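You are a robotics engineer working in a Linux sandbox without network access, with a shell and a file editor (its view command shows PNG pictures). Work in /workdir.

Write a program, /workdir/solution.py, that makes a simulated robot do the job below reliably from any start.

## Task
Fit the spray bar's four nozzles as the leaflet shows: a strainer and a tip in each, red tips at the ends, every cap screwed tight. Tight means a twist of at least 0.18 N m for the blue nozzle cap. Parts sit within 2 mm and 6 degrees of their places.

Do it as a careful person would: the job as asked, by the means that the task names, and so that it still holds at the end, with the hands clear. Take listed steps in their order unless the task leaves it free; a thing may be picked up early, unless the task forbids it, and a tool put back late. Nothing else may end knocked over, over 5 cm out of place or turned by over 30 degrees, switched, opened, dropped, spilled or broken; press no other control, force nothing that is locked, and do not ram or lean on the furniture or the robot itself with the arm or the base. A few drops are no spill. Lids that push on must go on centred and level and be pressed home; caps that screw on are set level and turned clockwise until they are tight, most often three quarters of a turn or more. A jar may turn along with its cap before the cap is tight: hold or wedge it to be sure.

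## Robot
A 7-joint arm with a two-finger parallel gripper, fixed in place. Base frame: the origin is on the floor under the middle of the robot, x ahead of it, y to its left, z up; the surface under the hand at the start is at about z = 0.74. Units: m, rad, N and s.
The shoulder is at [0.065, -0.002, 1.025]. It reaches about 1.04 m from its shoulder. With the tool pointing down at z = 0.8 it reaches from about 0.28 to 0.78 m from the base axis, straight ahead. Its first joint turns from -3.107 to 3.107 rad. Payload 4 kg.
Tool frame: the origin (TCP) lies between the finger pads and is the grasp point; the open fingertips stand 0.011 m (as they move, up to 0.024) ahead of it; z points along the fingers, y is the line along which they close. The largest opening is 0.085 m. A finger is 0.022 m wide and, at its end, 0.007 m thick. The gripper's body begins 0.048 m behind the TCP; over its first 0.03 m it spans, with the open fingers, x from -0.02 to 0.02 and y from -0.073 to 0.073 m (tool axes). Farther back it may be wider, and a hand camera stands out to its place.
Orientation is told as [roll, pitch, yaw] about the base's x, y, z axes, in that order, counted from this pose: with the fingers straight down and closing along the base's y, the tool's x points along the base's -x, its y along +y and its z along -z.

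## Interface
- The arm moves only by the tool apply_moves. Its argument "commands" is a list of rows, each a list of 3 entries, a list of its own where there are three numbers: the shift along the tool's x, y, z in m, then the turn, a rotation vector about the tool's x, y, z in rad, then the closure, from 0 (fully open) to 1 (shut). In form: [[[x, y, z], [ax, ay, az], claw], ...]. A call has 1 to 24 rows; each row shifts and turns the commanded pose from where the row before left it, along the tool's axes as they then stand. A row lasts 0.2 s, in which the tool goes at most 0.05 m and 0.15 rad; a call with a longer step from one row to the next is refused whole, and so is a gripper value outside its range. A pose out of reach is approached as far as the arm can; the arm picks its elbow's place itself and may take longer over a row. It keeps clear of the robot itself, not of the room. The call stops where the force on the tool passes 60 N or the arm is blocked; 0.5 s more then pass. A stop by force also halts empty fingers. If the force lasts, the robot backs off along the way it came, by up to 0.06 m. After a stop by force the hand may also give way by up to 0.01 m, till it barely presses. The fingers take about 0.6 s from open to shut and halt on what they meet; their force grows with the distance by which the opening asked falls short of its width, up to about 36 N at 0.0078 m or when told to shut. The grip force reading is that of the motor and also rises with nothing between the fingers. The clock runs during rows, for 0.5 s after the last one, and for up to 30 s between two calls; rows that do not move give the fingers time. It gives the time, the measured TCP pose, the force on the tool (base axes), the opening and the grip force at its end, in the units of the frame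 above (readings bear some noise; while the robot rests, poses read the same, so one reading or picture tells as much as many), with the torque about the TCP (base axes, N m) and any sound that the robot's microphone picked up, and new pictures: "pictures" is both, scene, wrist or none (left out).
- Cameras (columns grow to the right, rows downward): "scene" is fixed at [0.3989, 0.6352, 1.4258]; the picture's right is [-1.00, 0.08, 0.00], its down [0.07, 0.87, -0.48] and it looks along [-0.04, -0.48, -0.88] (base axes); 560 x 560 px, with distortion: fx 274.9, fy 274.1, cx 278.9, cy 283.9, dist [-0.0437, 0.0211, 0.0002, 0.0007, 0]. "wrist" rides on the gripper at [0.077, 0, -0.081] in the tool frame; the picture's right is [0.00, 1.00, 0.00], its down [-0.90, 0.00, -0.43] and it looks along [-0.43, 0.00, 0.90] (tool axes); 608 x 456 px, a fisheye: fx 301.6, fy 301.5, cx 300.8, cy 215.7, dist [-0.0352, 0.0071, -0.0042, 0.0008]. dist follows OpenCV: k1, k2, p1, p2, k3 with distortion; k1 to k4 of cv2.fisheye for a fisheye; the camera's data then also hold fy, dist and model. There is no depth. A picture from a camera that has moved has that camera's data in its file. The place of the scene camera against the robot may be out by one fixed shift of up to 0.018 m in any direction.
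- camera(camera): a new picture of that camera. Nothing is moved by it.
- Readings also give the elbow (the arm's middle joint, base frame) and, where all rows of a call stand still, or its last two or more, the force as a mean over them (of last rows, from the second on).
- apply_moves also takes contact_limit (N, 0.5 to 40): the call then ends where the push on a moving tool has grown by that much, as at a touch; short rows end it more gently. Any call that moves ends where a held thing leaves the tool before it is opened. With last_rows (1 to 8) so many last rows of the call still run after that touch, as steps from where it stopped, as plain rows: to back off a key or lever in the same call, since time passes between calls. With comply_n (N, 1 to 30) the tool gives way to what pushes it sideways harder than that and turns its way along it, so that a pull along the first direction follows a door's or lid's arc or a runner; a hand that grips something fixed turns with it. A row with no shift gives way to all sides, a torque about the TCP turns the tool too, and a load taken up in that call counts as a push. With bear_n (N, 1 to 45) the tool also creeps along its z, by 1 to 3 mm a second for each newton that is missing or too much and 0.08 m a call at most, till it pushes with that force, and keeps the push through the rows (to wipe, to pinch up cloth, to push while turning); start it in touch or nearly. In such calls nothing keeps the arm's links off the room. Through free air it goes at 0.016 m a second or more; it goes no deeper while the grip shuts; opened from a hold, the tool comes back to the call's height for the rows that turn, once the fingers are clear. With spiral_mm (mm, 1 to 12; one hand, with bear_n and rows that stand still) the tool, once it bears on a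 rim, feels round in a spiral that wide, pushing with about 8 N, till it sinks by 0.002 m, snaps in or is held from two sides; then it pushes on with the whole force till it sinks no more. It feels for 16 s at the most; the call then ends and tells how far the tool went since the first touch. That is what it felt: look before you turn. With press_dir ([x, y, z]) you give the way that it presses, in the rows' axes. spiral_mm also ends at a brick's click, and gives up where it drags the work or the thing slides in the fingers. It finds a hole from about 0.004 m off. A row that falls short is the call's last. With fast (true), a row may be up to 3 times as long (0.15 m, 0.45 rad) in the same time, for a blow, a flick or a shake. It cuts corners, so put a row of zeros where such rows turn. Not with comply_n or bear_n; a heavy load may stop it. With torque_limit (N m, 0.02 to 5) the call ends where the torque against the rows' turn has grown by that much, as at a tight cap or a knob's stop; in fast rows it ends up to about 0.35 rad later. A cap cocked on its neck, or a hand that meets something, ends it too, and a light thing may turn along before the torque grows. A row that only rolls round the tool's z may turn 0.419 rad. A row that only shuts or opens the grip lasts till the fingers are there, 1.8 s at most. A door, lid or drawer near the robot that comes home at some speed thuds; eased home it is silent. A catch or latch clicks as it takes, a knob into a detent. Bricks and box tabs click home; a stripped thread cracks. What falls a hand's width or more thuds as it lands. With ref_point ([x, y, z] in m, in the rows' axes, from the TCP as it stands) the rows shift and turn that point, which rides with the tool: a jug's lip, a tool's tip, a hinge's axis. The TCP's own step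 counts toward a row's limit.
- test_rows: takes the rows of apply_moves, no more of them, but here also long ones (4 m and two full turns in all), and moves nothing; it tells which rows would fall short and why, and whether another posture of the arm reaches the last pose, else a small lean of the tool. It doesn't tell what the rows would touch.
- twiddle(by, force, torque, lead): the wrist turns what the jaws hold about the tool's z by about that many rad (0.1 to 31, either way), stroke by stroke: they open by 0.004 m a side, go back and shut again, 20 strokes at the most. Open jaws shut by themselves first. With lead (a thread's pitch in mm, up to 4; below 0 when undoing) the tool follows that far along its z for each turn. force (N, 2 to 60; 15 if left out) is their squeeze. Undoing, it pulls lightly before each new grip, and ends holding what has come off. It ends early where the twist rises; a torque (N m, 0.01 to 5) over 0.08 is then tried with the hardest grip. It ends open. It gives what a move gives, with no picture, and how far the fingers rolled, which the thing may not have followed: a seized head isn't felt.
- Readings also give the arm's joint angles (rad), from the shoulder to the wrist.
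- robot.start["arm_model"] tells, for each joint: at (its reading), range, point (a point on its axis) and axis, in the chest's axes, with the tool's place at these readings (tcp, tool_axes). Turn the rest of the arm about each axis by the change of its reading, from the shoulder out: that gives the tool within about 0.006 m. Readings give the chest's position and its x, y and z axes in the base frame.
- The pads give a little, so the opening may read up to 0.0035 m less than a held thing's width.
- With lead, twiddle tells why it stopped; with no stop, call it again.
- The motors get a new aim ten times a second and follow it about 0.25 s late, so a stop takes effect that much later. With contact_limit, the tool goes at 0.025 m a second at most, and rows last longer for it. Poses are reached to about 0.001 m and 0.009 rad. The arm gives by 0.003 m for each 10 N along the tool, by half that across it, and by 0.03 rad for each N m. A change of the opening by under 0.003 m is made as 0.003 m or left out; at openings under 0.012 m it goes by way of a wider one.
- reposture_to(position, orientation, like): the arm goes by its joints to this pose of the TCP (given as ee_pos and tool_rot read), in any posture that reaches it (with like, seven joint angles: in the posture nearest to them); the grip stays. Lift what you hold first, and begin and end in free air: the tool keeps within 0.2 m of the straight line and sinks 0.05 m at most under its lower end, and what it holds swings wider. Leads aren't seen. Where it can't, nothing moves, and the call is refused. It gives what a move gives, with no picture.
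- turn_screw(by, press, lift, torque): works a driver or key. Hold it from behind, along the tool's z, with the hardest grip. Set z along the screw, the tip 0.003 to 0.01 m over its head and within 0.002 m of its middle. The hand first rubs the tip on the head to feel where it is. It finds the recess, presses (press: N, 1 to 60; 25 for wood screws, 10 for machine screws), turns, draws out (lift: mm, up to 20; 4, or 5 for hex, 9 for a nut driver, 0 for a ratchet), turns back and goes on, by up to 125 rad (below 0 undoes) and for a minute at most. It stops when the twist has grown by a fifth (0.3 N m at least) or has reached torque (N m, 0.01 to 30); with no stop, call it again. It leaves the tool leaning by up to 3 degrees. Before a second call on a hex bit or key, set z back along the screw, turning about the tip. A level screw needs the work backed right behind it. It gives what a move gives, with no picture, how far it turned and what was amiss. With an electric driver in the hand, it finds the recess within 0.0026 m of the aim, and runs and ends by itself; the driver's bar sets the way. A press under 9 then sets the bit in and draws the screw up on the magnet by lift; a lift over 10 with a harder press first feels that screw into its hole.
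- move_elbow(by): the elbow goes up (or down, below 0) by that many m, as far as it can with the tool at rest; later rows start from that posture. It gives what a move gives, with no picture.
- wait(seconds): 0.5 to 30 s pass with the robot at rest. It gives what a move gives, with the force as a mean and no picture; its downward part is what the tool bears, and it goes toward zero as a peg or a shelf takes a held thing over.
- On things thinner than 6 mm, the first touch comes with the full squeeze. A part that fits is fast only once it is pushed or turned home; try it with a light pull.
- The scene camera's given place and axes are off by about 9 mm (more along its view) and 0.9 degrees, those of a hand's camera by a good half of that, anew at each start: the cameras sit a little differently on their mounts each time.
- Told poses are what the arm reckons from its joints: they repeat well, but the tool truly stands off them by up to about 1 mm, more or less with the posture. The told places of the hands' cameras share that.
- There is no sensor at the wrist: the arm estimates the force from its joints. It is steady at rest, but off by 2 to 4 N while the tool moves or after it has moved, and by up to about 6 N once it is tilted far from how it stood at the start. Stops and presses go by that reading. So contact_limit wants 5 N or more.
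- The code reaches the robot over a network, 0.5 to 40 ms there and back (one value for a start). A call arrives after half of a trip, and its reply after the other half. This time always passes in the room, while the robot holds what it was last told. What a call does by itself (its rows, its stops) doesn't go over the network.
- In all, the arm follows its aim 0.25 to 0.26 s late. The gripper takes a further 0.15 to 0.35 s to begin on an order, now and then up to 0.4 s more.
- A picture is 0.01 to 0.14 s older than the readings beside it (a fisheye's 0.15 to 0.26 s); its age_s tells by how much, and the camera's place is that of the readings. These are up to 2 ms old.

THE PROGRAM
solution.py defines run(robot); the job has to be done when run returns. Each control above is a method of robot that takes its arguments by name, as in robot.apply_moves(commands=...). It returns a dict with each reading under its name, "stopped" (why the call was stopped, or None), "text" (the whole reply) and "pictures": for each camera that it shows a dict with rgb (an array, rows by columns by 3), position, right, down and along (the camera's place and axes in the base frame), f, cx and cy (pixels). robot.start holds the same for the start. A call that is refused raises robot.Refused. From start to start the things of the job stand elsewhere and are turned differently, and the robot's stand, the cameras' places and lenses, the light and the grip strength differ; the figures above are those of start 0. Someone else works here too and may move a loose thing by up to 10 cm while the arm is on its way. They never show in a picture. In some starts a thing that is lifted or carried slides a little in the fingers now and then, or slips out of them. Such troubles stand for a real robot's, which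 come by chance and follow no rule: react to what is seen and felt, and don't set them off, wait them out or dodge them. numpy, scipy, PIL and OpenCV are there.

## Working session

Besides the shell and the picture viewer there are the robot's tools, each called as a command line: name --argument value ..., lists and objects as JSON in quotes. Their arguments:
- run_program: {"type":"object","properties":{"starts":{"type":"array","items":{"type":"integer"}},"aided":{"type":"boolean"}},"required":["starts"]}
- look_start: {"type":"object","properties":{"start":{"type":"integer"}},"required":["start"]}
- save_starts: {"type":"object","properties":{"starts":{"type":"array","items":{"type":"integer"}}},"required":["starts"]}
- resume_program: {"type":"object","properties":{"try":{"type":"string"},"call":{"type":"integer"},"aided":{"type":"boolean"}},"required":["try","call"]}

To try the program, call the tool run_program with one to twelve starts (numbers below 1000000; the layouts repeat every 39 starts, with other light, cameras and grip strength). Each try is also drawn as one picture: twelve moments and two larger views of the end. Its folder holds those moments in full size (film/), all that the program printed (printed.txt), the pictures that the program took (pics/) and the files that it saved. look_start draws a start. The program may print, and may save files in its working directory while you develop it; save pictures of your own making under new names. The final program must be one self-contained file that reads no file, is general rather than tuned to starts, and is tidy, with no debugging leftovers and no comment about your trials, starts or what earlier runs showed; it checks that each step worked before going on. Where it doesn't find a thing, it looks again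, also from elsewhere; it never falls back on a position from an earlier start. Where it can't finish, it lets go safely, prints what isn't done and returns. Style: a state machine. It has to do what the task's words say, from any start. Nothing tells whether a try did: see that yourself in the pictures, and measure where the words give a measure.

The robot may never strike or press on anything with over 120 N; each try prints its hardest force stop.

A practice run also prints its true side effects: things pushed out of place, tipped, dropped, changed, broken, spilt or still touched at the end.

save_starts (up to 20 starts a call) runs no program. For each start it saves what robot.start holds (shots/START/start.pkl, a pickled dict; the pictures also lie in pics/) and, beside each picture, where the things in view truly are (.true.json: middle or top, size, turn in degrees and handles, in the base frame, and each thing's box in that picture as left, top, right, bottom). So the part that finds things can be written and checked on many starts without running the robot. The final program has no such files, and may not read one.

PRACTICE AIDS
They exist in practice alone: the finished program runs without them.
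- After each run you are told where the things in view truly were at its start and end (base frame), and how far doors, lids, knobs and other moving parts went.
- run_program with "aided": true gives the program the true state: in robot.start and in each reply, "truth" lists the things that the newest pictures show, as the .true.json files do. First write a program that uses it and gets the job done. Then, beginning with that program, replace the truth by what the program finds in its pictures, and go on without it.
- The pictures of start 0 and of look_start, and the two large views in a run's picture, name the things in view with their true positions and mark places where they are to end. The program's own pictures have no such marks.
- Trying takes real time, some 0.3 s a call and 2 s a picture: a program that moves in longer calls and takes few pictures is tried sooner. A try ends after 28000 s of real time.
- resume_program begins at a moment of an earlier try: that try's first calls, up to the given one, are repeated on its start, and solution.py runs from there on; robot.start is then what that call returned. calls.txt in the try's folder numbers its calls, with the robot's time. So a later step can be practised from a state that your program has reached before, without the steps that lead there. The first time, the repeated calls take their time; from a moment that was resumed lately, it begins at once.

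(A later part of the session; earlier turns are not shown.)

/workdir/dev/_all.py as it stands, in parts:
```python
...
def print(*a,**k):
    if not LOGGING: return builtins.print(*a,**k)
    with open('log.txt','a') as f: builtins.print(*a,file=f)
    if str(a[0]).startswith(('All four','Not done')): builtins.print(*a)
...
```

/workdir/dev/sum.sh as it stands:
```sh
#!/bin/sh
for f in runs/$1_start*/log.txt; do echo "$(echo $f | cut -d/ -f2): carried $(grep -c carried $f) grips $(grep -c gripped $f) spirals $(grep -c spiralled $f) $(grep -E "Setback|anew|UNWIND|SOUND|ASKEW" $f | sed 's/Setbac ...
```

View /workdir/runs/020_start110/film.png

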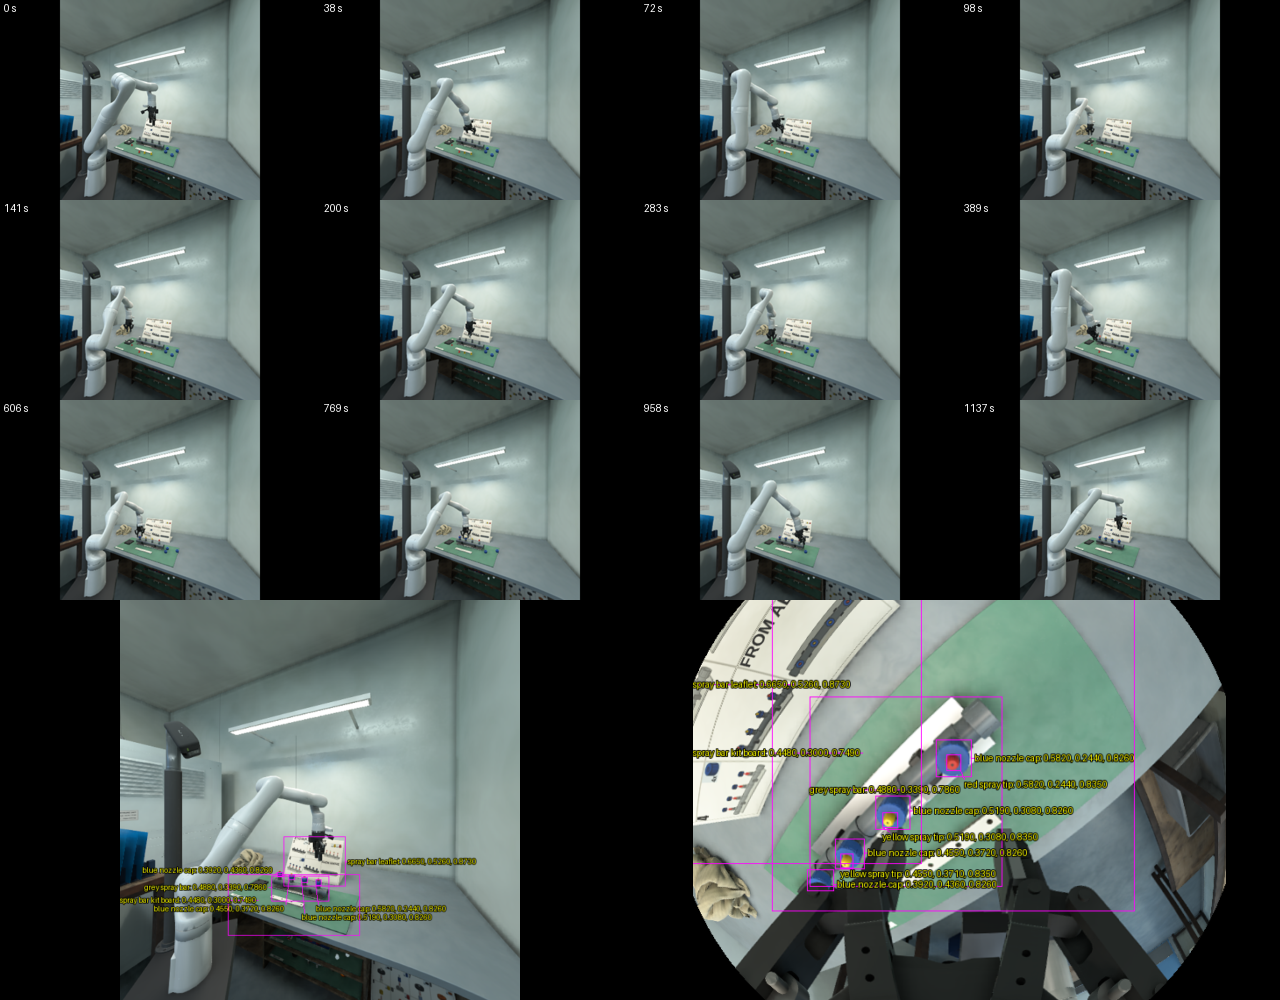

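```bash
cd /workdir && python - <<'E'
from PIL import Image, ImageDraw
import glob,os
def sheet(items,cols,out,size=(456,342)):
    rows=-(-len(items)//cols); im=Image.new('RGB',(cols*size[0],rows*size[1]))
    for i,f in enumerate(items):
        t=Image.open(f).convert('RGB').resize(size); ImageDraw.Draw(t).text((3,3),f.split('/')[1][9:]+' '+os.path.basename(f)[:3],fill=(255,255,0))
        im.paste(t,((i%cols)*size[0],(i//cols)*size[1]))
    im.save(out)
sheet([f'runs/020_start110/pics/{n}_wrist.png' for n in ('219','384','424')],3,'dev/v/a.png')
fs=sorted(glob.glob('runs/020_start108/pics/*_wrist.png')); print(len(fs))
sheet(fs[42:72],6,'dev/v/b.png',(253,190))
E
for s in 100 101 102 103 104 105 106 107 108 109 110 111; do echo "$s twiddles $(grep -c twiddle runs/020_start$s/calls.txt) $(grep -c . runs/020_start$s/printed.txt)"; done
```

```text
104
100 twiddles 12 1
101 twiddles 12 1
102 twiddles 12 1
103 twiddles 12 1
104 twiddles 12 5
105 twiddles 12 1
106 twiddles 12 1
107 twiddles 14 2
108 twiddles 12 2
109 twiddles 12 3
110 twiddles 12 1
111 twiddles 12 1
```

View /workdir/dev/v/a.png

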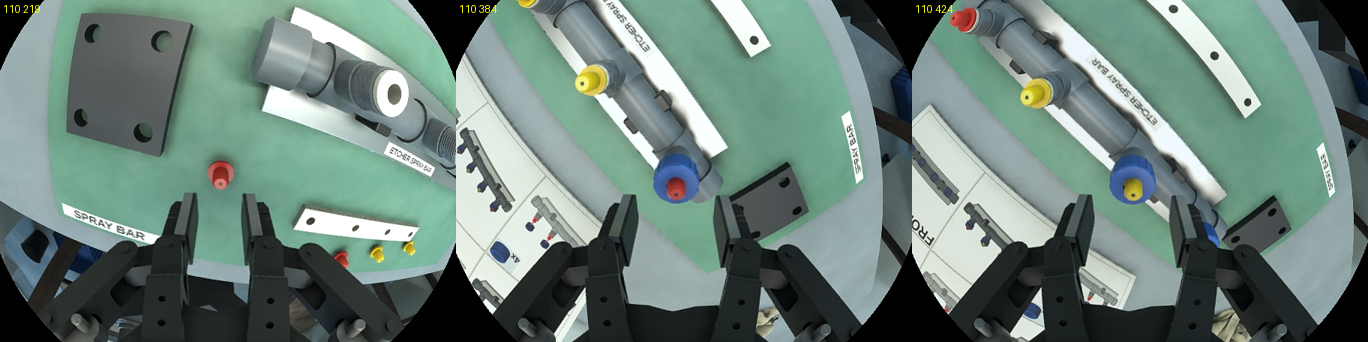

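View /workdir/dev/v/b.png

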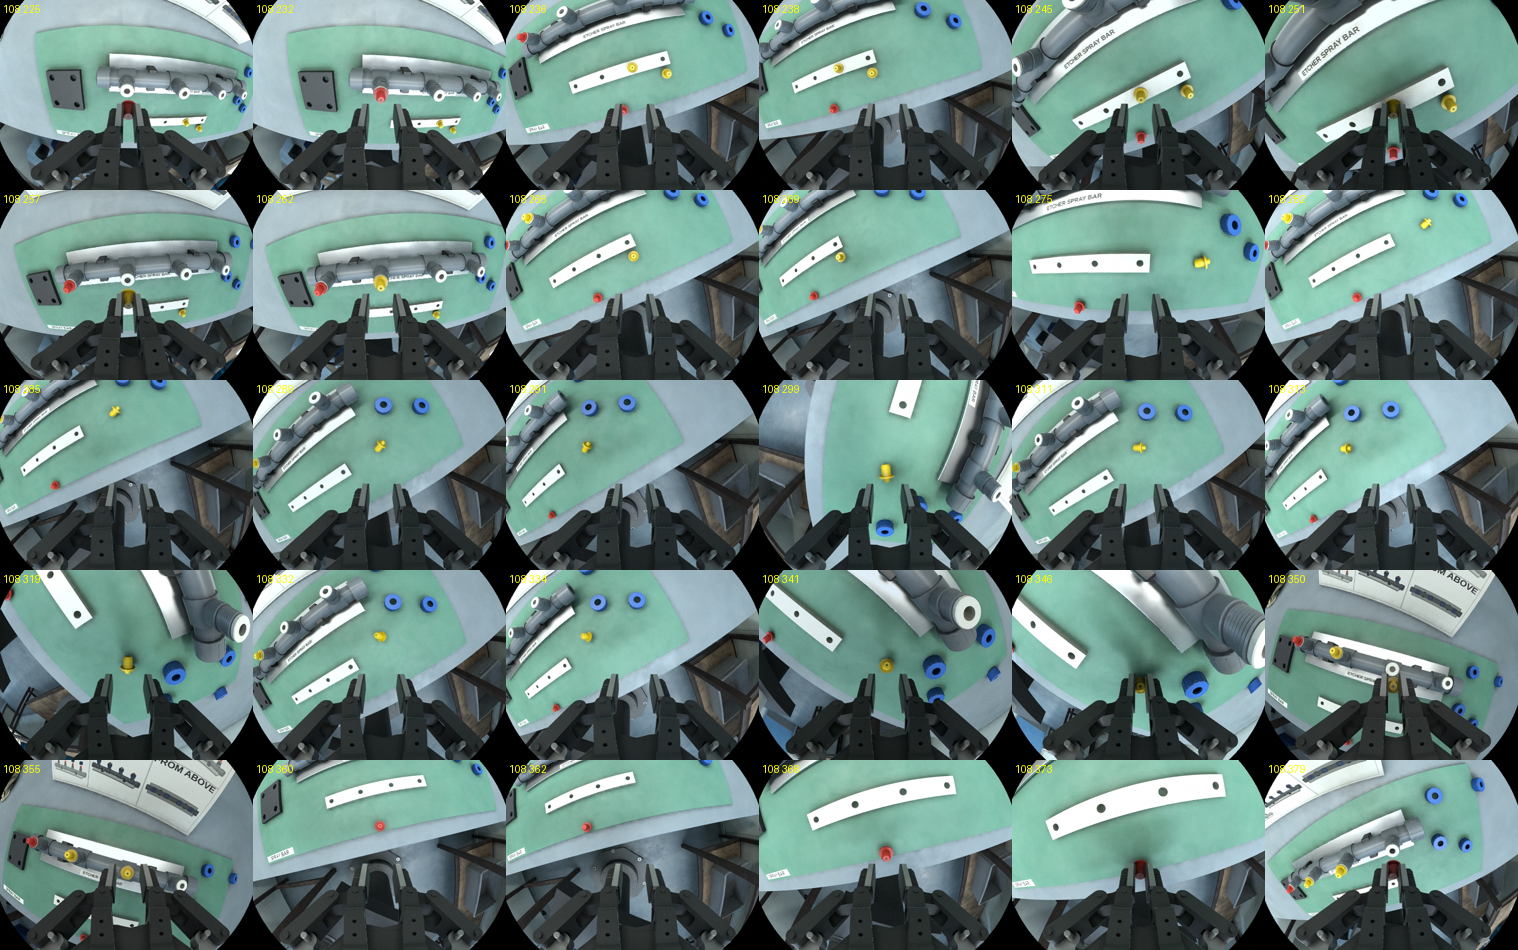

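```bash
cd /workdir && grep -n twiddle runs/020_start107/calls.txt | cut -d: -f2; ls runs/020_start107/pics | grep wrist.png | tail -34 | cut -c1-3 | tr '\n' ' '; python - <<'E'
from PIL import Image, ImageDraw
import glob,os
def sheet(items,cols,out,size=(456,342)):
    rows=-(-len(items)//cols); im=Image.new('RGB',(cols*size[0],rows*size[1]))
    for i,f in enumerate(items):
        t=Image.open(f).convert('RGB').resize(size); ImageDraw.Draw(t).text((3,3),f.split('/')[1][9:]+' '+os.path.basename(f)[:3],fill=(255,255,0))
        im.paste(t,((i%cols)*size[0],(i//cols)*size[1]))
    im.save(out)
sheet(sorted(glob.glob('runs/020_start107/pics/*_wrist.png'))[-30:],6,'dev/v/a.png',(253,190))
ends=[]
im=Image.new('RGB',(4*400,3*300))
for i,s in enumerate(range(100,112)):
    t=Image.open(f'runs/020_start{s}/film.png').convert('RGB').crop((693,600,1227,1000)).resize((400,300)); ImageDraw.Draw(t).text((3,3),str(s),fill=(255,255,255)); im.paste(t,((i%4)*400,(i//4)*300))
im.save('dev/v/b.png')
E
```

```text
338 581.3 s twiddle
339 618.8 s twiddle
340 634.1 s twiddle
341 646.5 s twiddle
383 770.1 s twiddle
384 797.4 s twiddle
385 809.4 s twiddle
420 932.3 s twiddle
421 960.0 s twiddle
422 976.0 s twiddle
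423 996.5 s twiddle
462 1124.1 s twiddle
463 1151.9 s twiddle
464 1164.0 s twiddle
310 312 318 325 330 341 345 347 353 359 364 374 391 396 398 404 409 414 425 439 443 445 451 456 461 469 480 484 486 492 496 501 513 523 
```

View /workdir/dev/v/a.png

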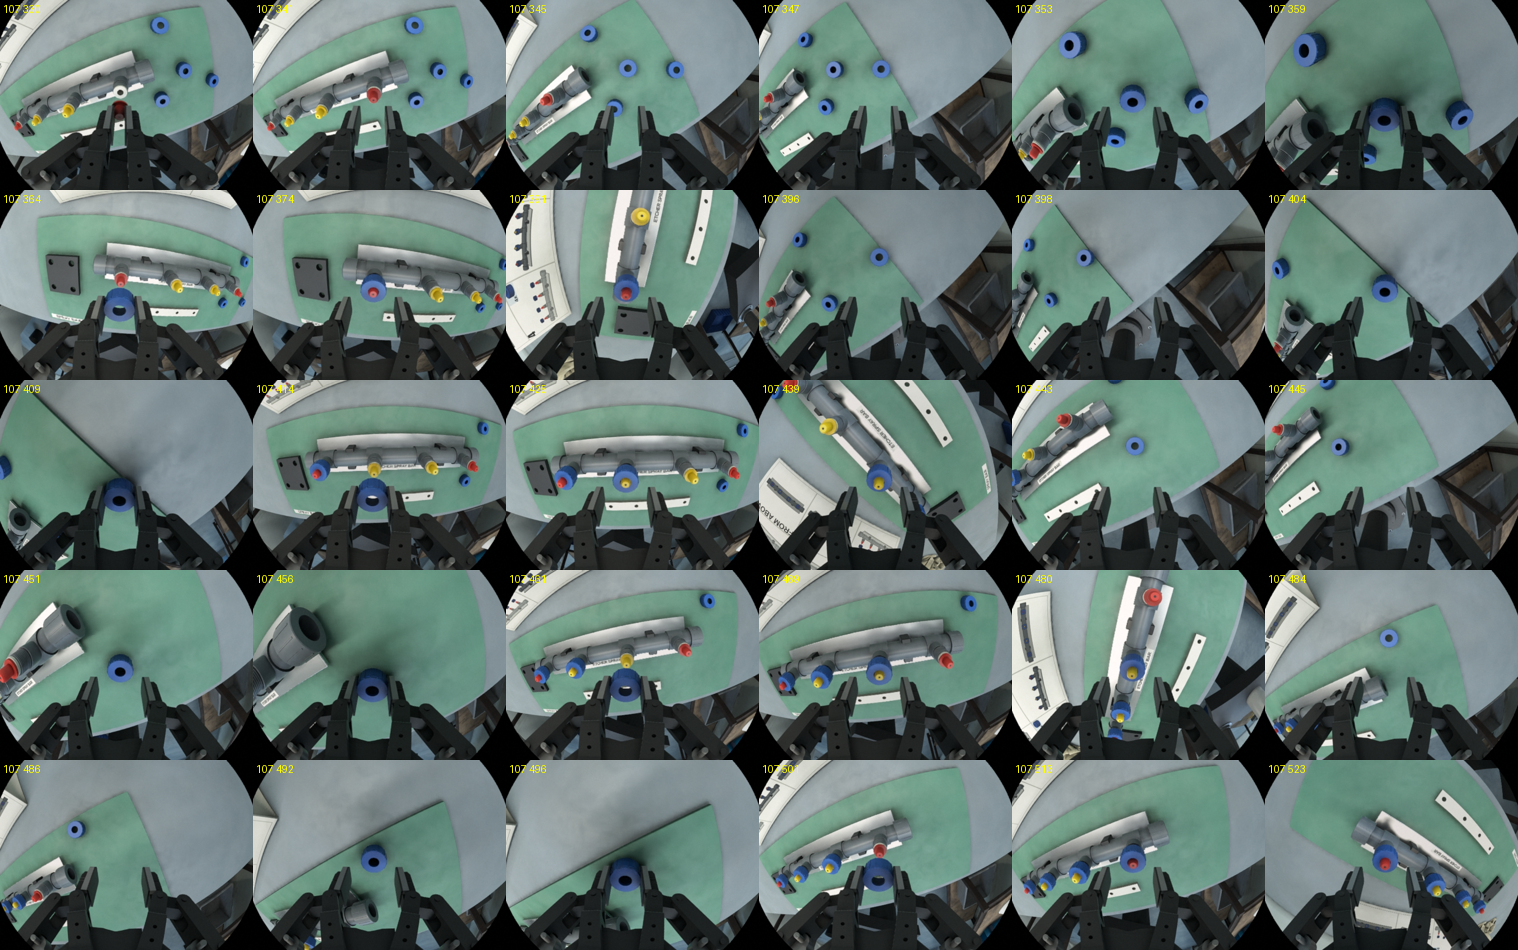

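View /workdir/dev/v/b.png

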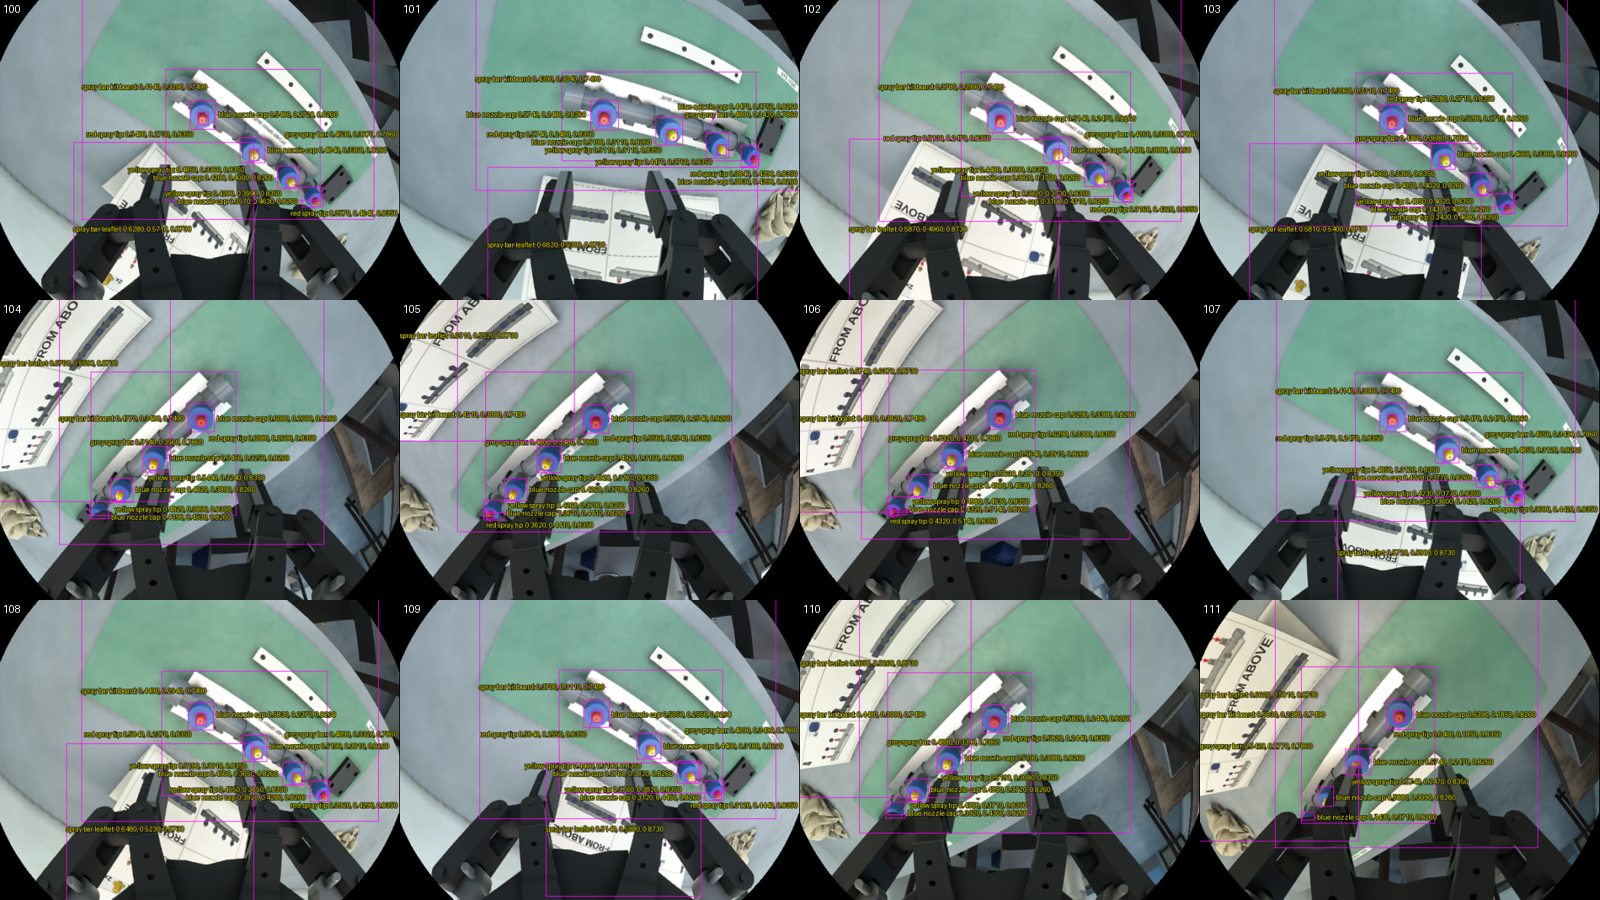

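```bash
cd /workdir && cat > solution.py <<'E'
def brief(r):
    return [l for l in r["text"].split("\n") if len(l) < 300 and not l.startswith(("joint", "elbow", "chest", "tool_rot"))]

def run(robot):
    print("before", brief(robot.start))
    for by, torque in ((1, 0.35), (3, 0.25), (1, 0.25)):
        print(by, torque, brief(robot.twiddle(by=by, force=30, torque=torque, lead=2.0)))
E
```

```text
(no output)
```

resume_program --try "020_start107" --call 339

```text
start 107: the program ran to its end; ended at 656 s after 3 calls; force stops 0; side effects: none; picture: runs/021_start107/film.png
truly, at the start (base frame, m): grey spray bar middle [0.455, 0.343, 0.786], turned -46.0 degrees; nozzle strainer middle [0.172, 0.599, 0.755], turned 97.0 degrees; red spray tip middle [0.294, 0.294, 0.757], turned 97.0 degrees; nozzle strainer middle [0.251, 0.631, 0.761], turned -90.0 degrees; yellow spray tip middle [0.346, 0.193, 0.757], turned 81.0 degrees; nozzle strainer middle [0.227, 0.44, 0.761], turned 76.0 degrees; yellow spray tip middle [0.459, 0.17, 0.757], turned 125.0 degrees; nozzle strainer middle [0.277, 0.514, 0.761], turned -46.0 degrees; red spray tip middle [0.322, 0.265, 0.757], turned -179.0 degrees; blue nozzle cap middle [0.534, 0.145, 0.755], turned 20.0 degrees; blue nozzle cap middle [0.632, 0.048, 0.755], turned -72.0 degrees; blue nozzle cap middle [0.666, 0.225, 0.755], turned -177.0 degrees; blue nozzle cap middle [0.614, 0.136, 0.755], turned 134.0 degrees; spray bar kit board middle [0.414, 0.306, 0.749], turned -46.0 degrees
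truly, at the end (base frame, m): grey spray bar middle [0.455, 0.343, 0.786], turned -46.0 degrees; red spray tip middle [0.36, 0.442, 0.835], turned 101.0 degrees; nozzle strainer middle [0.423, 0.377, 0.814], turned -124.0 degrees; yellow spray tip middle [0.423, 0.376, 0.835], turned 92.0 degrees; yellow spray tip middle [0.485, 0.312, 0.835], turned 158.0 degrees; nozzle strainer middle [0.485, 0.312, 0.814], turned -118.0 degrees; red spray tip middle [0.547, 0.247, 0.835], turned 159.0 degrees; blue nozzle cap middle [0.534, 0.145, 0.755], turned 20.0 degrees; blue nozzle cap middle [0.632, 0.048, 0.755], turned -72.0 degrees; blue nozzle cap middle [0.666, 0.225, 0.755], turned -177.0 degrees; blue nozzle cap middle [0.36, 0.441, 0.826], turned 160.0 degrees; spray bar kit board middle [0.414, 0.306, 0.749], turned -46.0 degrees; spray bar leaflet middle [0.572, 0.59, 0.873], turned -36.0 degrees
before ['clock: 618.8', 'ee_pos: [0.3609, 0.4413, 0.8481]', 'wrist_force: [-2.3, -0.5, -1.5]', 'mean force: [-2.26, -0.37, -1.54]', 'torque: [-0.05, -0.26, 0.12]', 'width: 0.048', 'grasp_force: 0.1', 'fingers rolled: 3.368', 'strokes: 4', 'stopped: the twist at the wrist rose to the torque asked for']
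1 0.35 ['clock: 631.1', 'ee_pos: [0.3609, 0.4413, 0.8482]', 'wrist_force: [-0.7, -1.3, -0.4]', 'mean force: [-0.73, -1.42, -0.39]', 'torque: [0.12, 0.06, 0.16]', 'width: 0.0461', 'grasp_force: 0.1', 'fingers rolled: 0.017', 'strokes: 2', 'stopped: the twist at the wrist rose to the torque asked for']
3 0.25 ['clock: 643.1', 'ee_pos: [0.3609, 0.4414, 0.8483]', 'wrist_force: [-1.3, -1.2, -1.3]', 'mean force: [-1.38, -1.26, -1.33]', 'torque: [0.15, -0.04, 0.04]', 'width: 0.0461', 'grasp_force: 0.2', 'fingers rolled: 0.017', 'strokes: 2', 'stopped: the twist at the wrist rose to the torque asked for']
1 0.25 ['clock: 655.6', 'ee_pos: [0.3608, 0.4414, 0.8484]', 'wrist_force: [-1.1, -0.8, -2.1]', 'mean force: [-1.11, -0.89, -2.08]', 'torque: [0.12, 0.01, 0.13]', 'width: 0.0472', 'grasp_force: 0.1', 'fingers rolled: 0.0', 'strokes: 2', 'stopped: the twist at the wrist rose to the torque asked for']
```

```bash
cd /workdir && cp dev/final_020.py solution.py && md5sum solution.py runs/020_start107/solution.py
```

```text
c108d9150b28ea724da8baf9dd70a814  solution.py
c108d9150b28ea724da8baf9dd70a814  runs/020_start107/solution.py
```

```bash
cd /workdir && md5sum solution.py runs/020_start1*/solution.py | cut -d' ' -f1 | sort | uniq -c && python -c "import solution; print(solution.run)" && grep -cE "DEV|truth|pickle|open\(" solution.py; cat runs/020_start*/printed.txt | sort | sed 's/row [0-9]*/row n/' | sort | uniq -c
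```

```text
     13 c108d9150b28ea724da8baf9dd70a814
<function run at 0x7fd611490540>
0
     12 All four nozzles are fitted and their caps are tight.
      6 Setback: the arm was stopped: stopped in row n: the held thing left the tool; the commanded pose is now the measured one
      1 Setback: the yellow tip is not where it was
      1 The cap has slid in the fingers and is taken anew.
```

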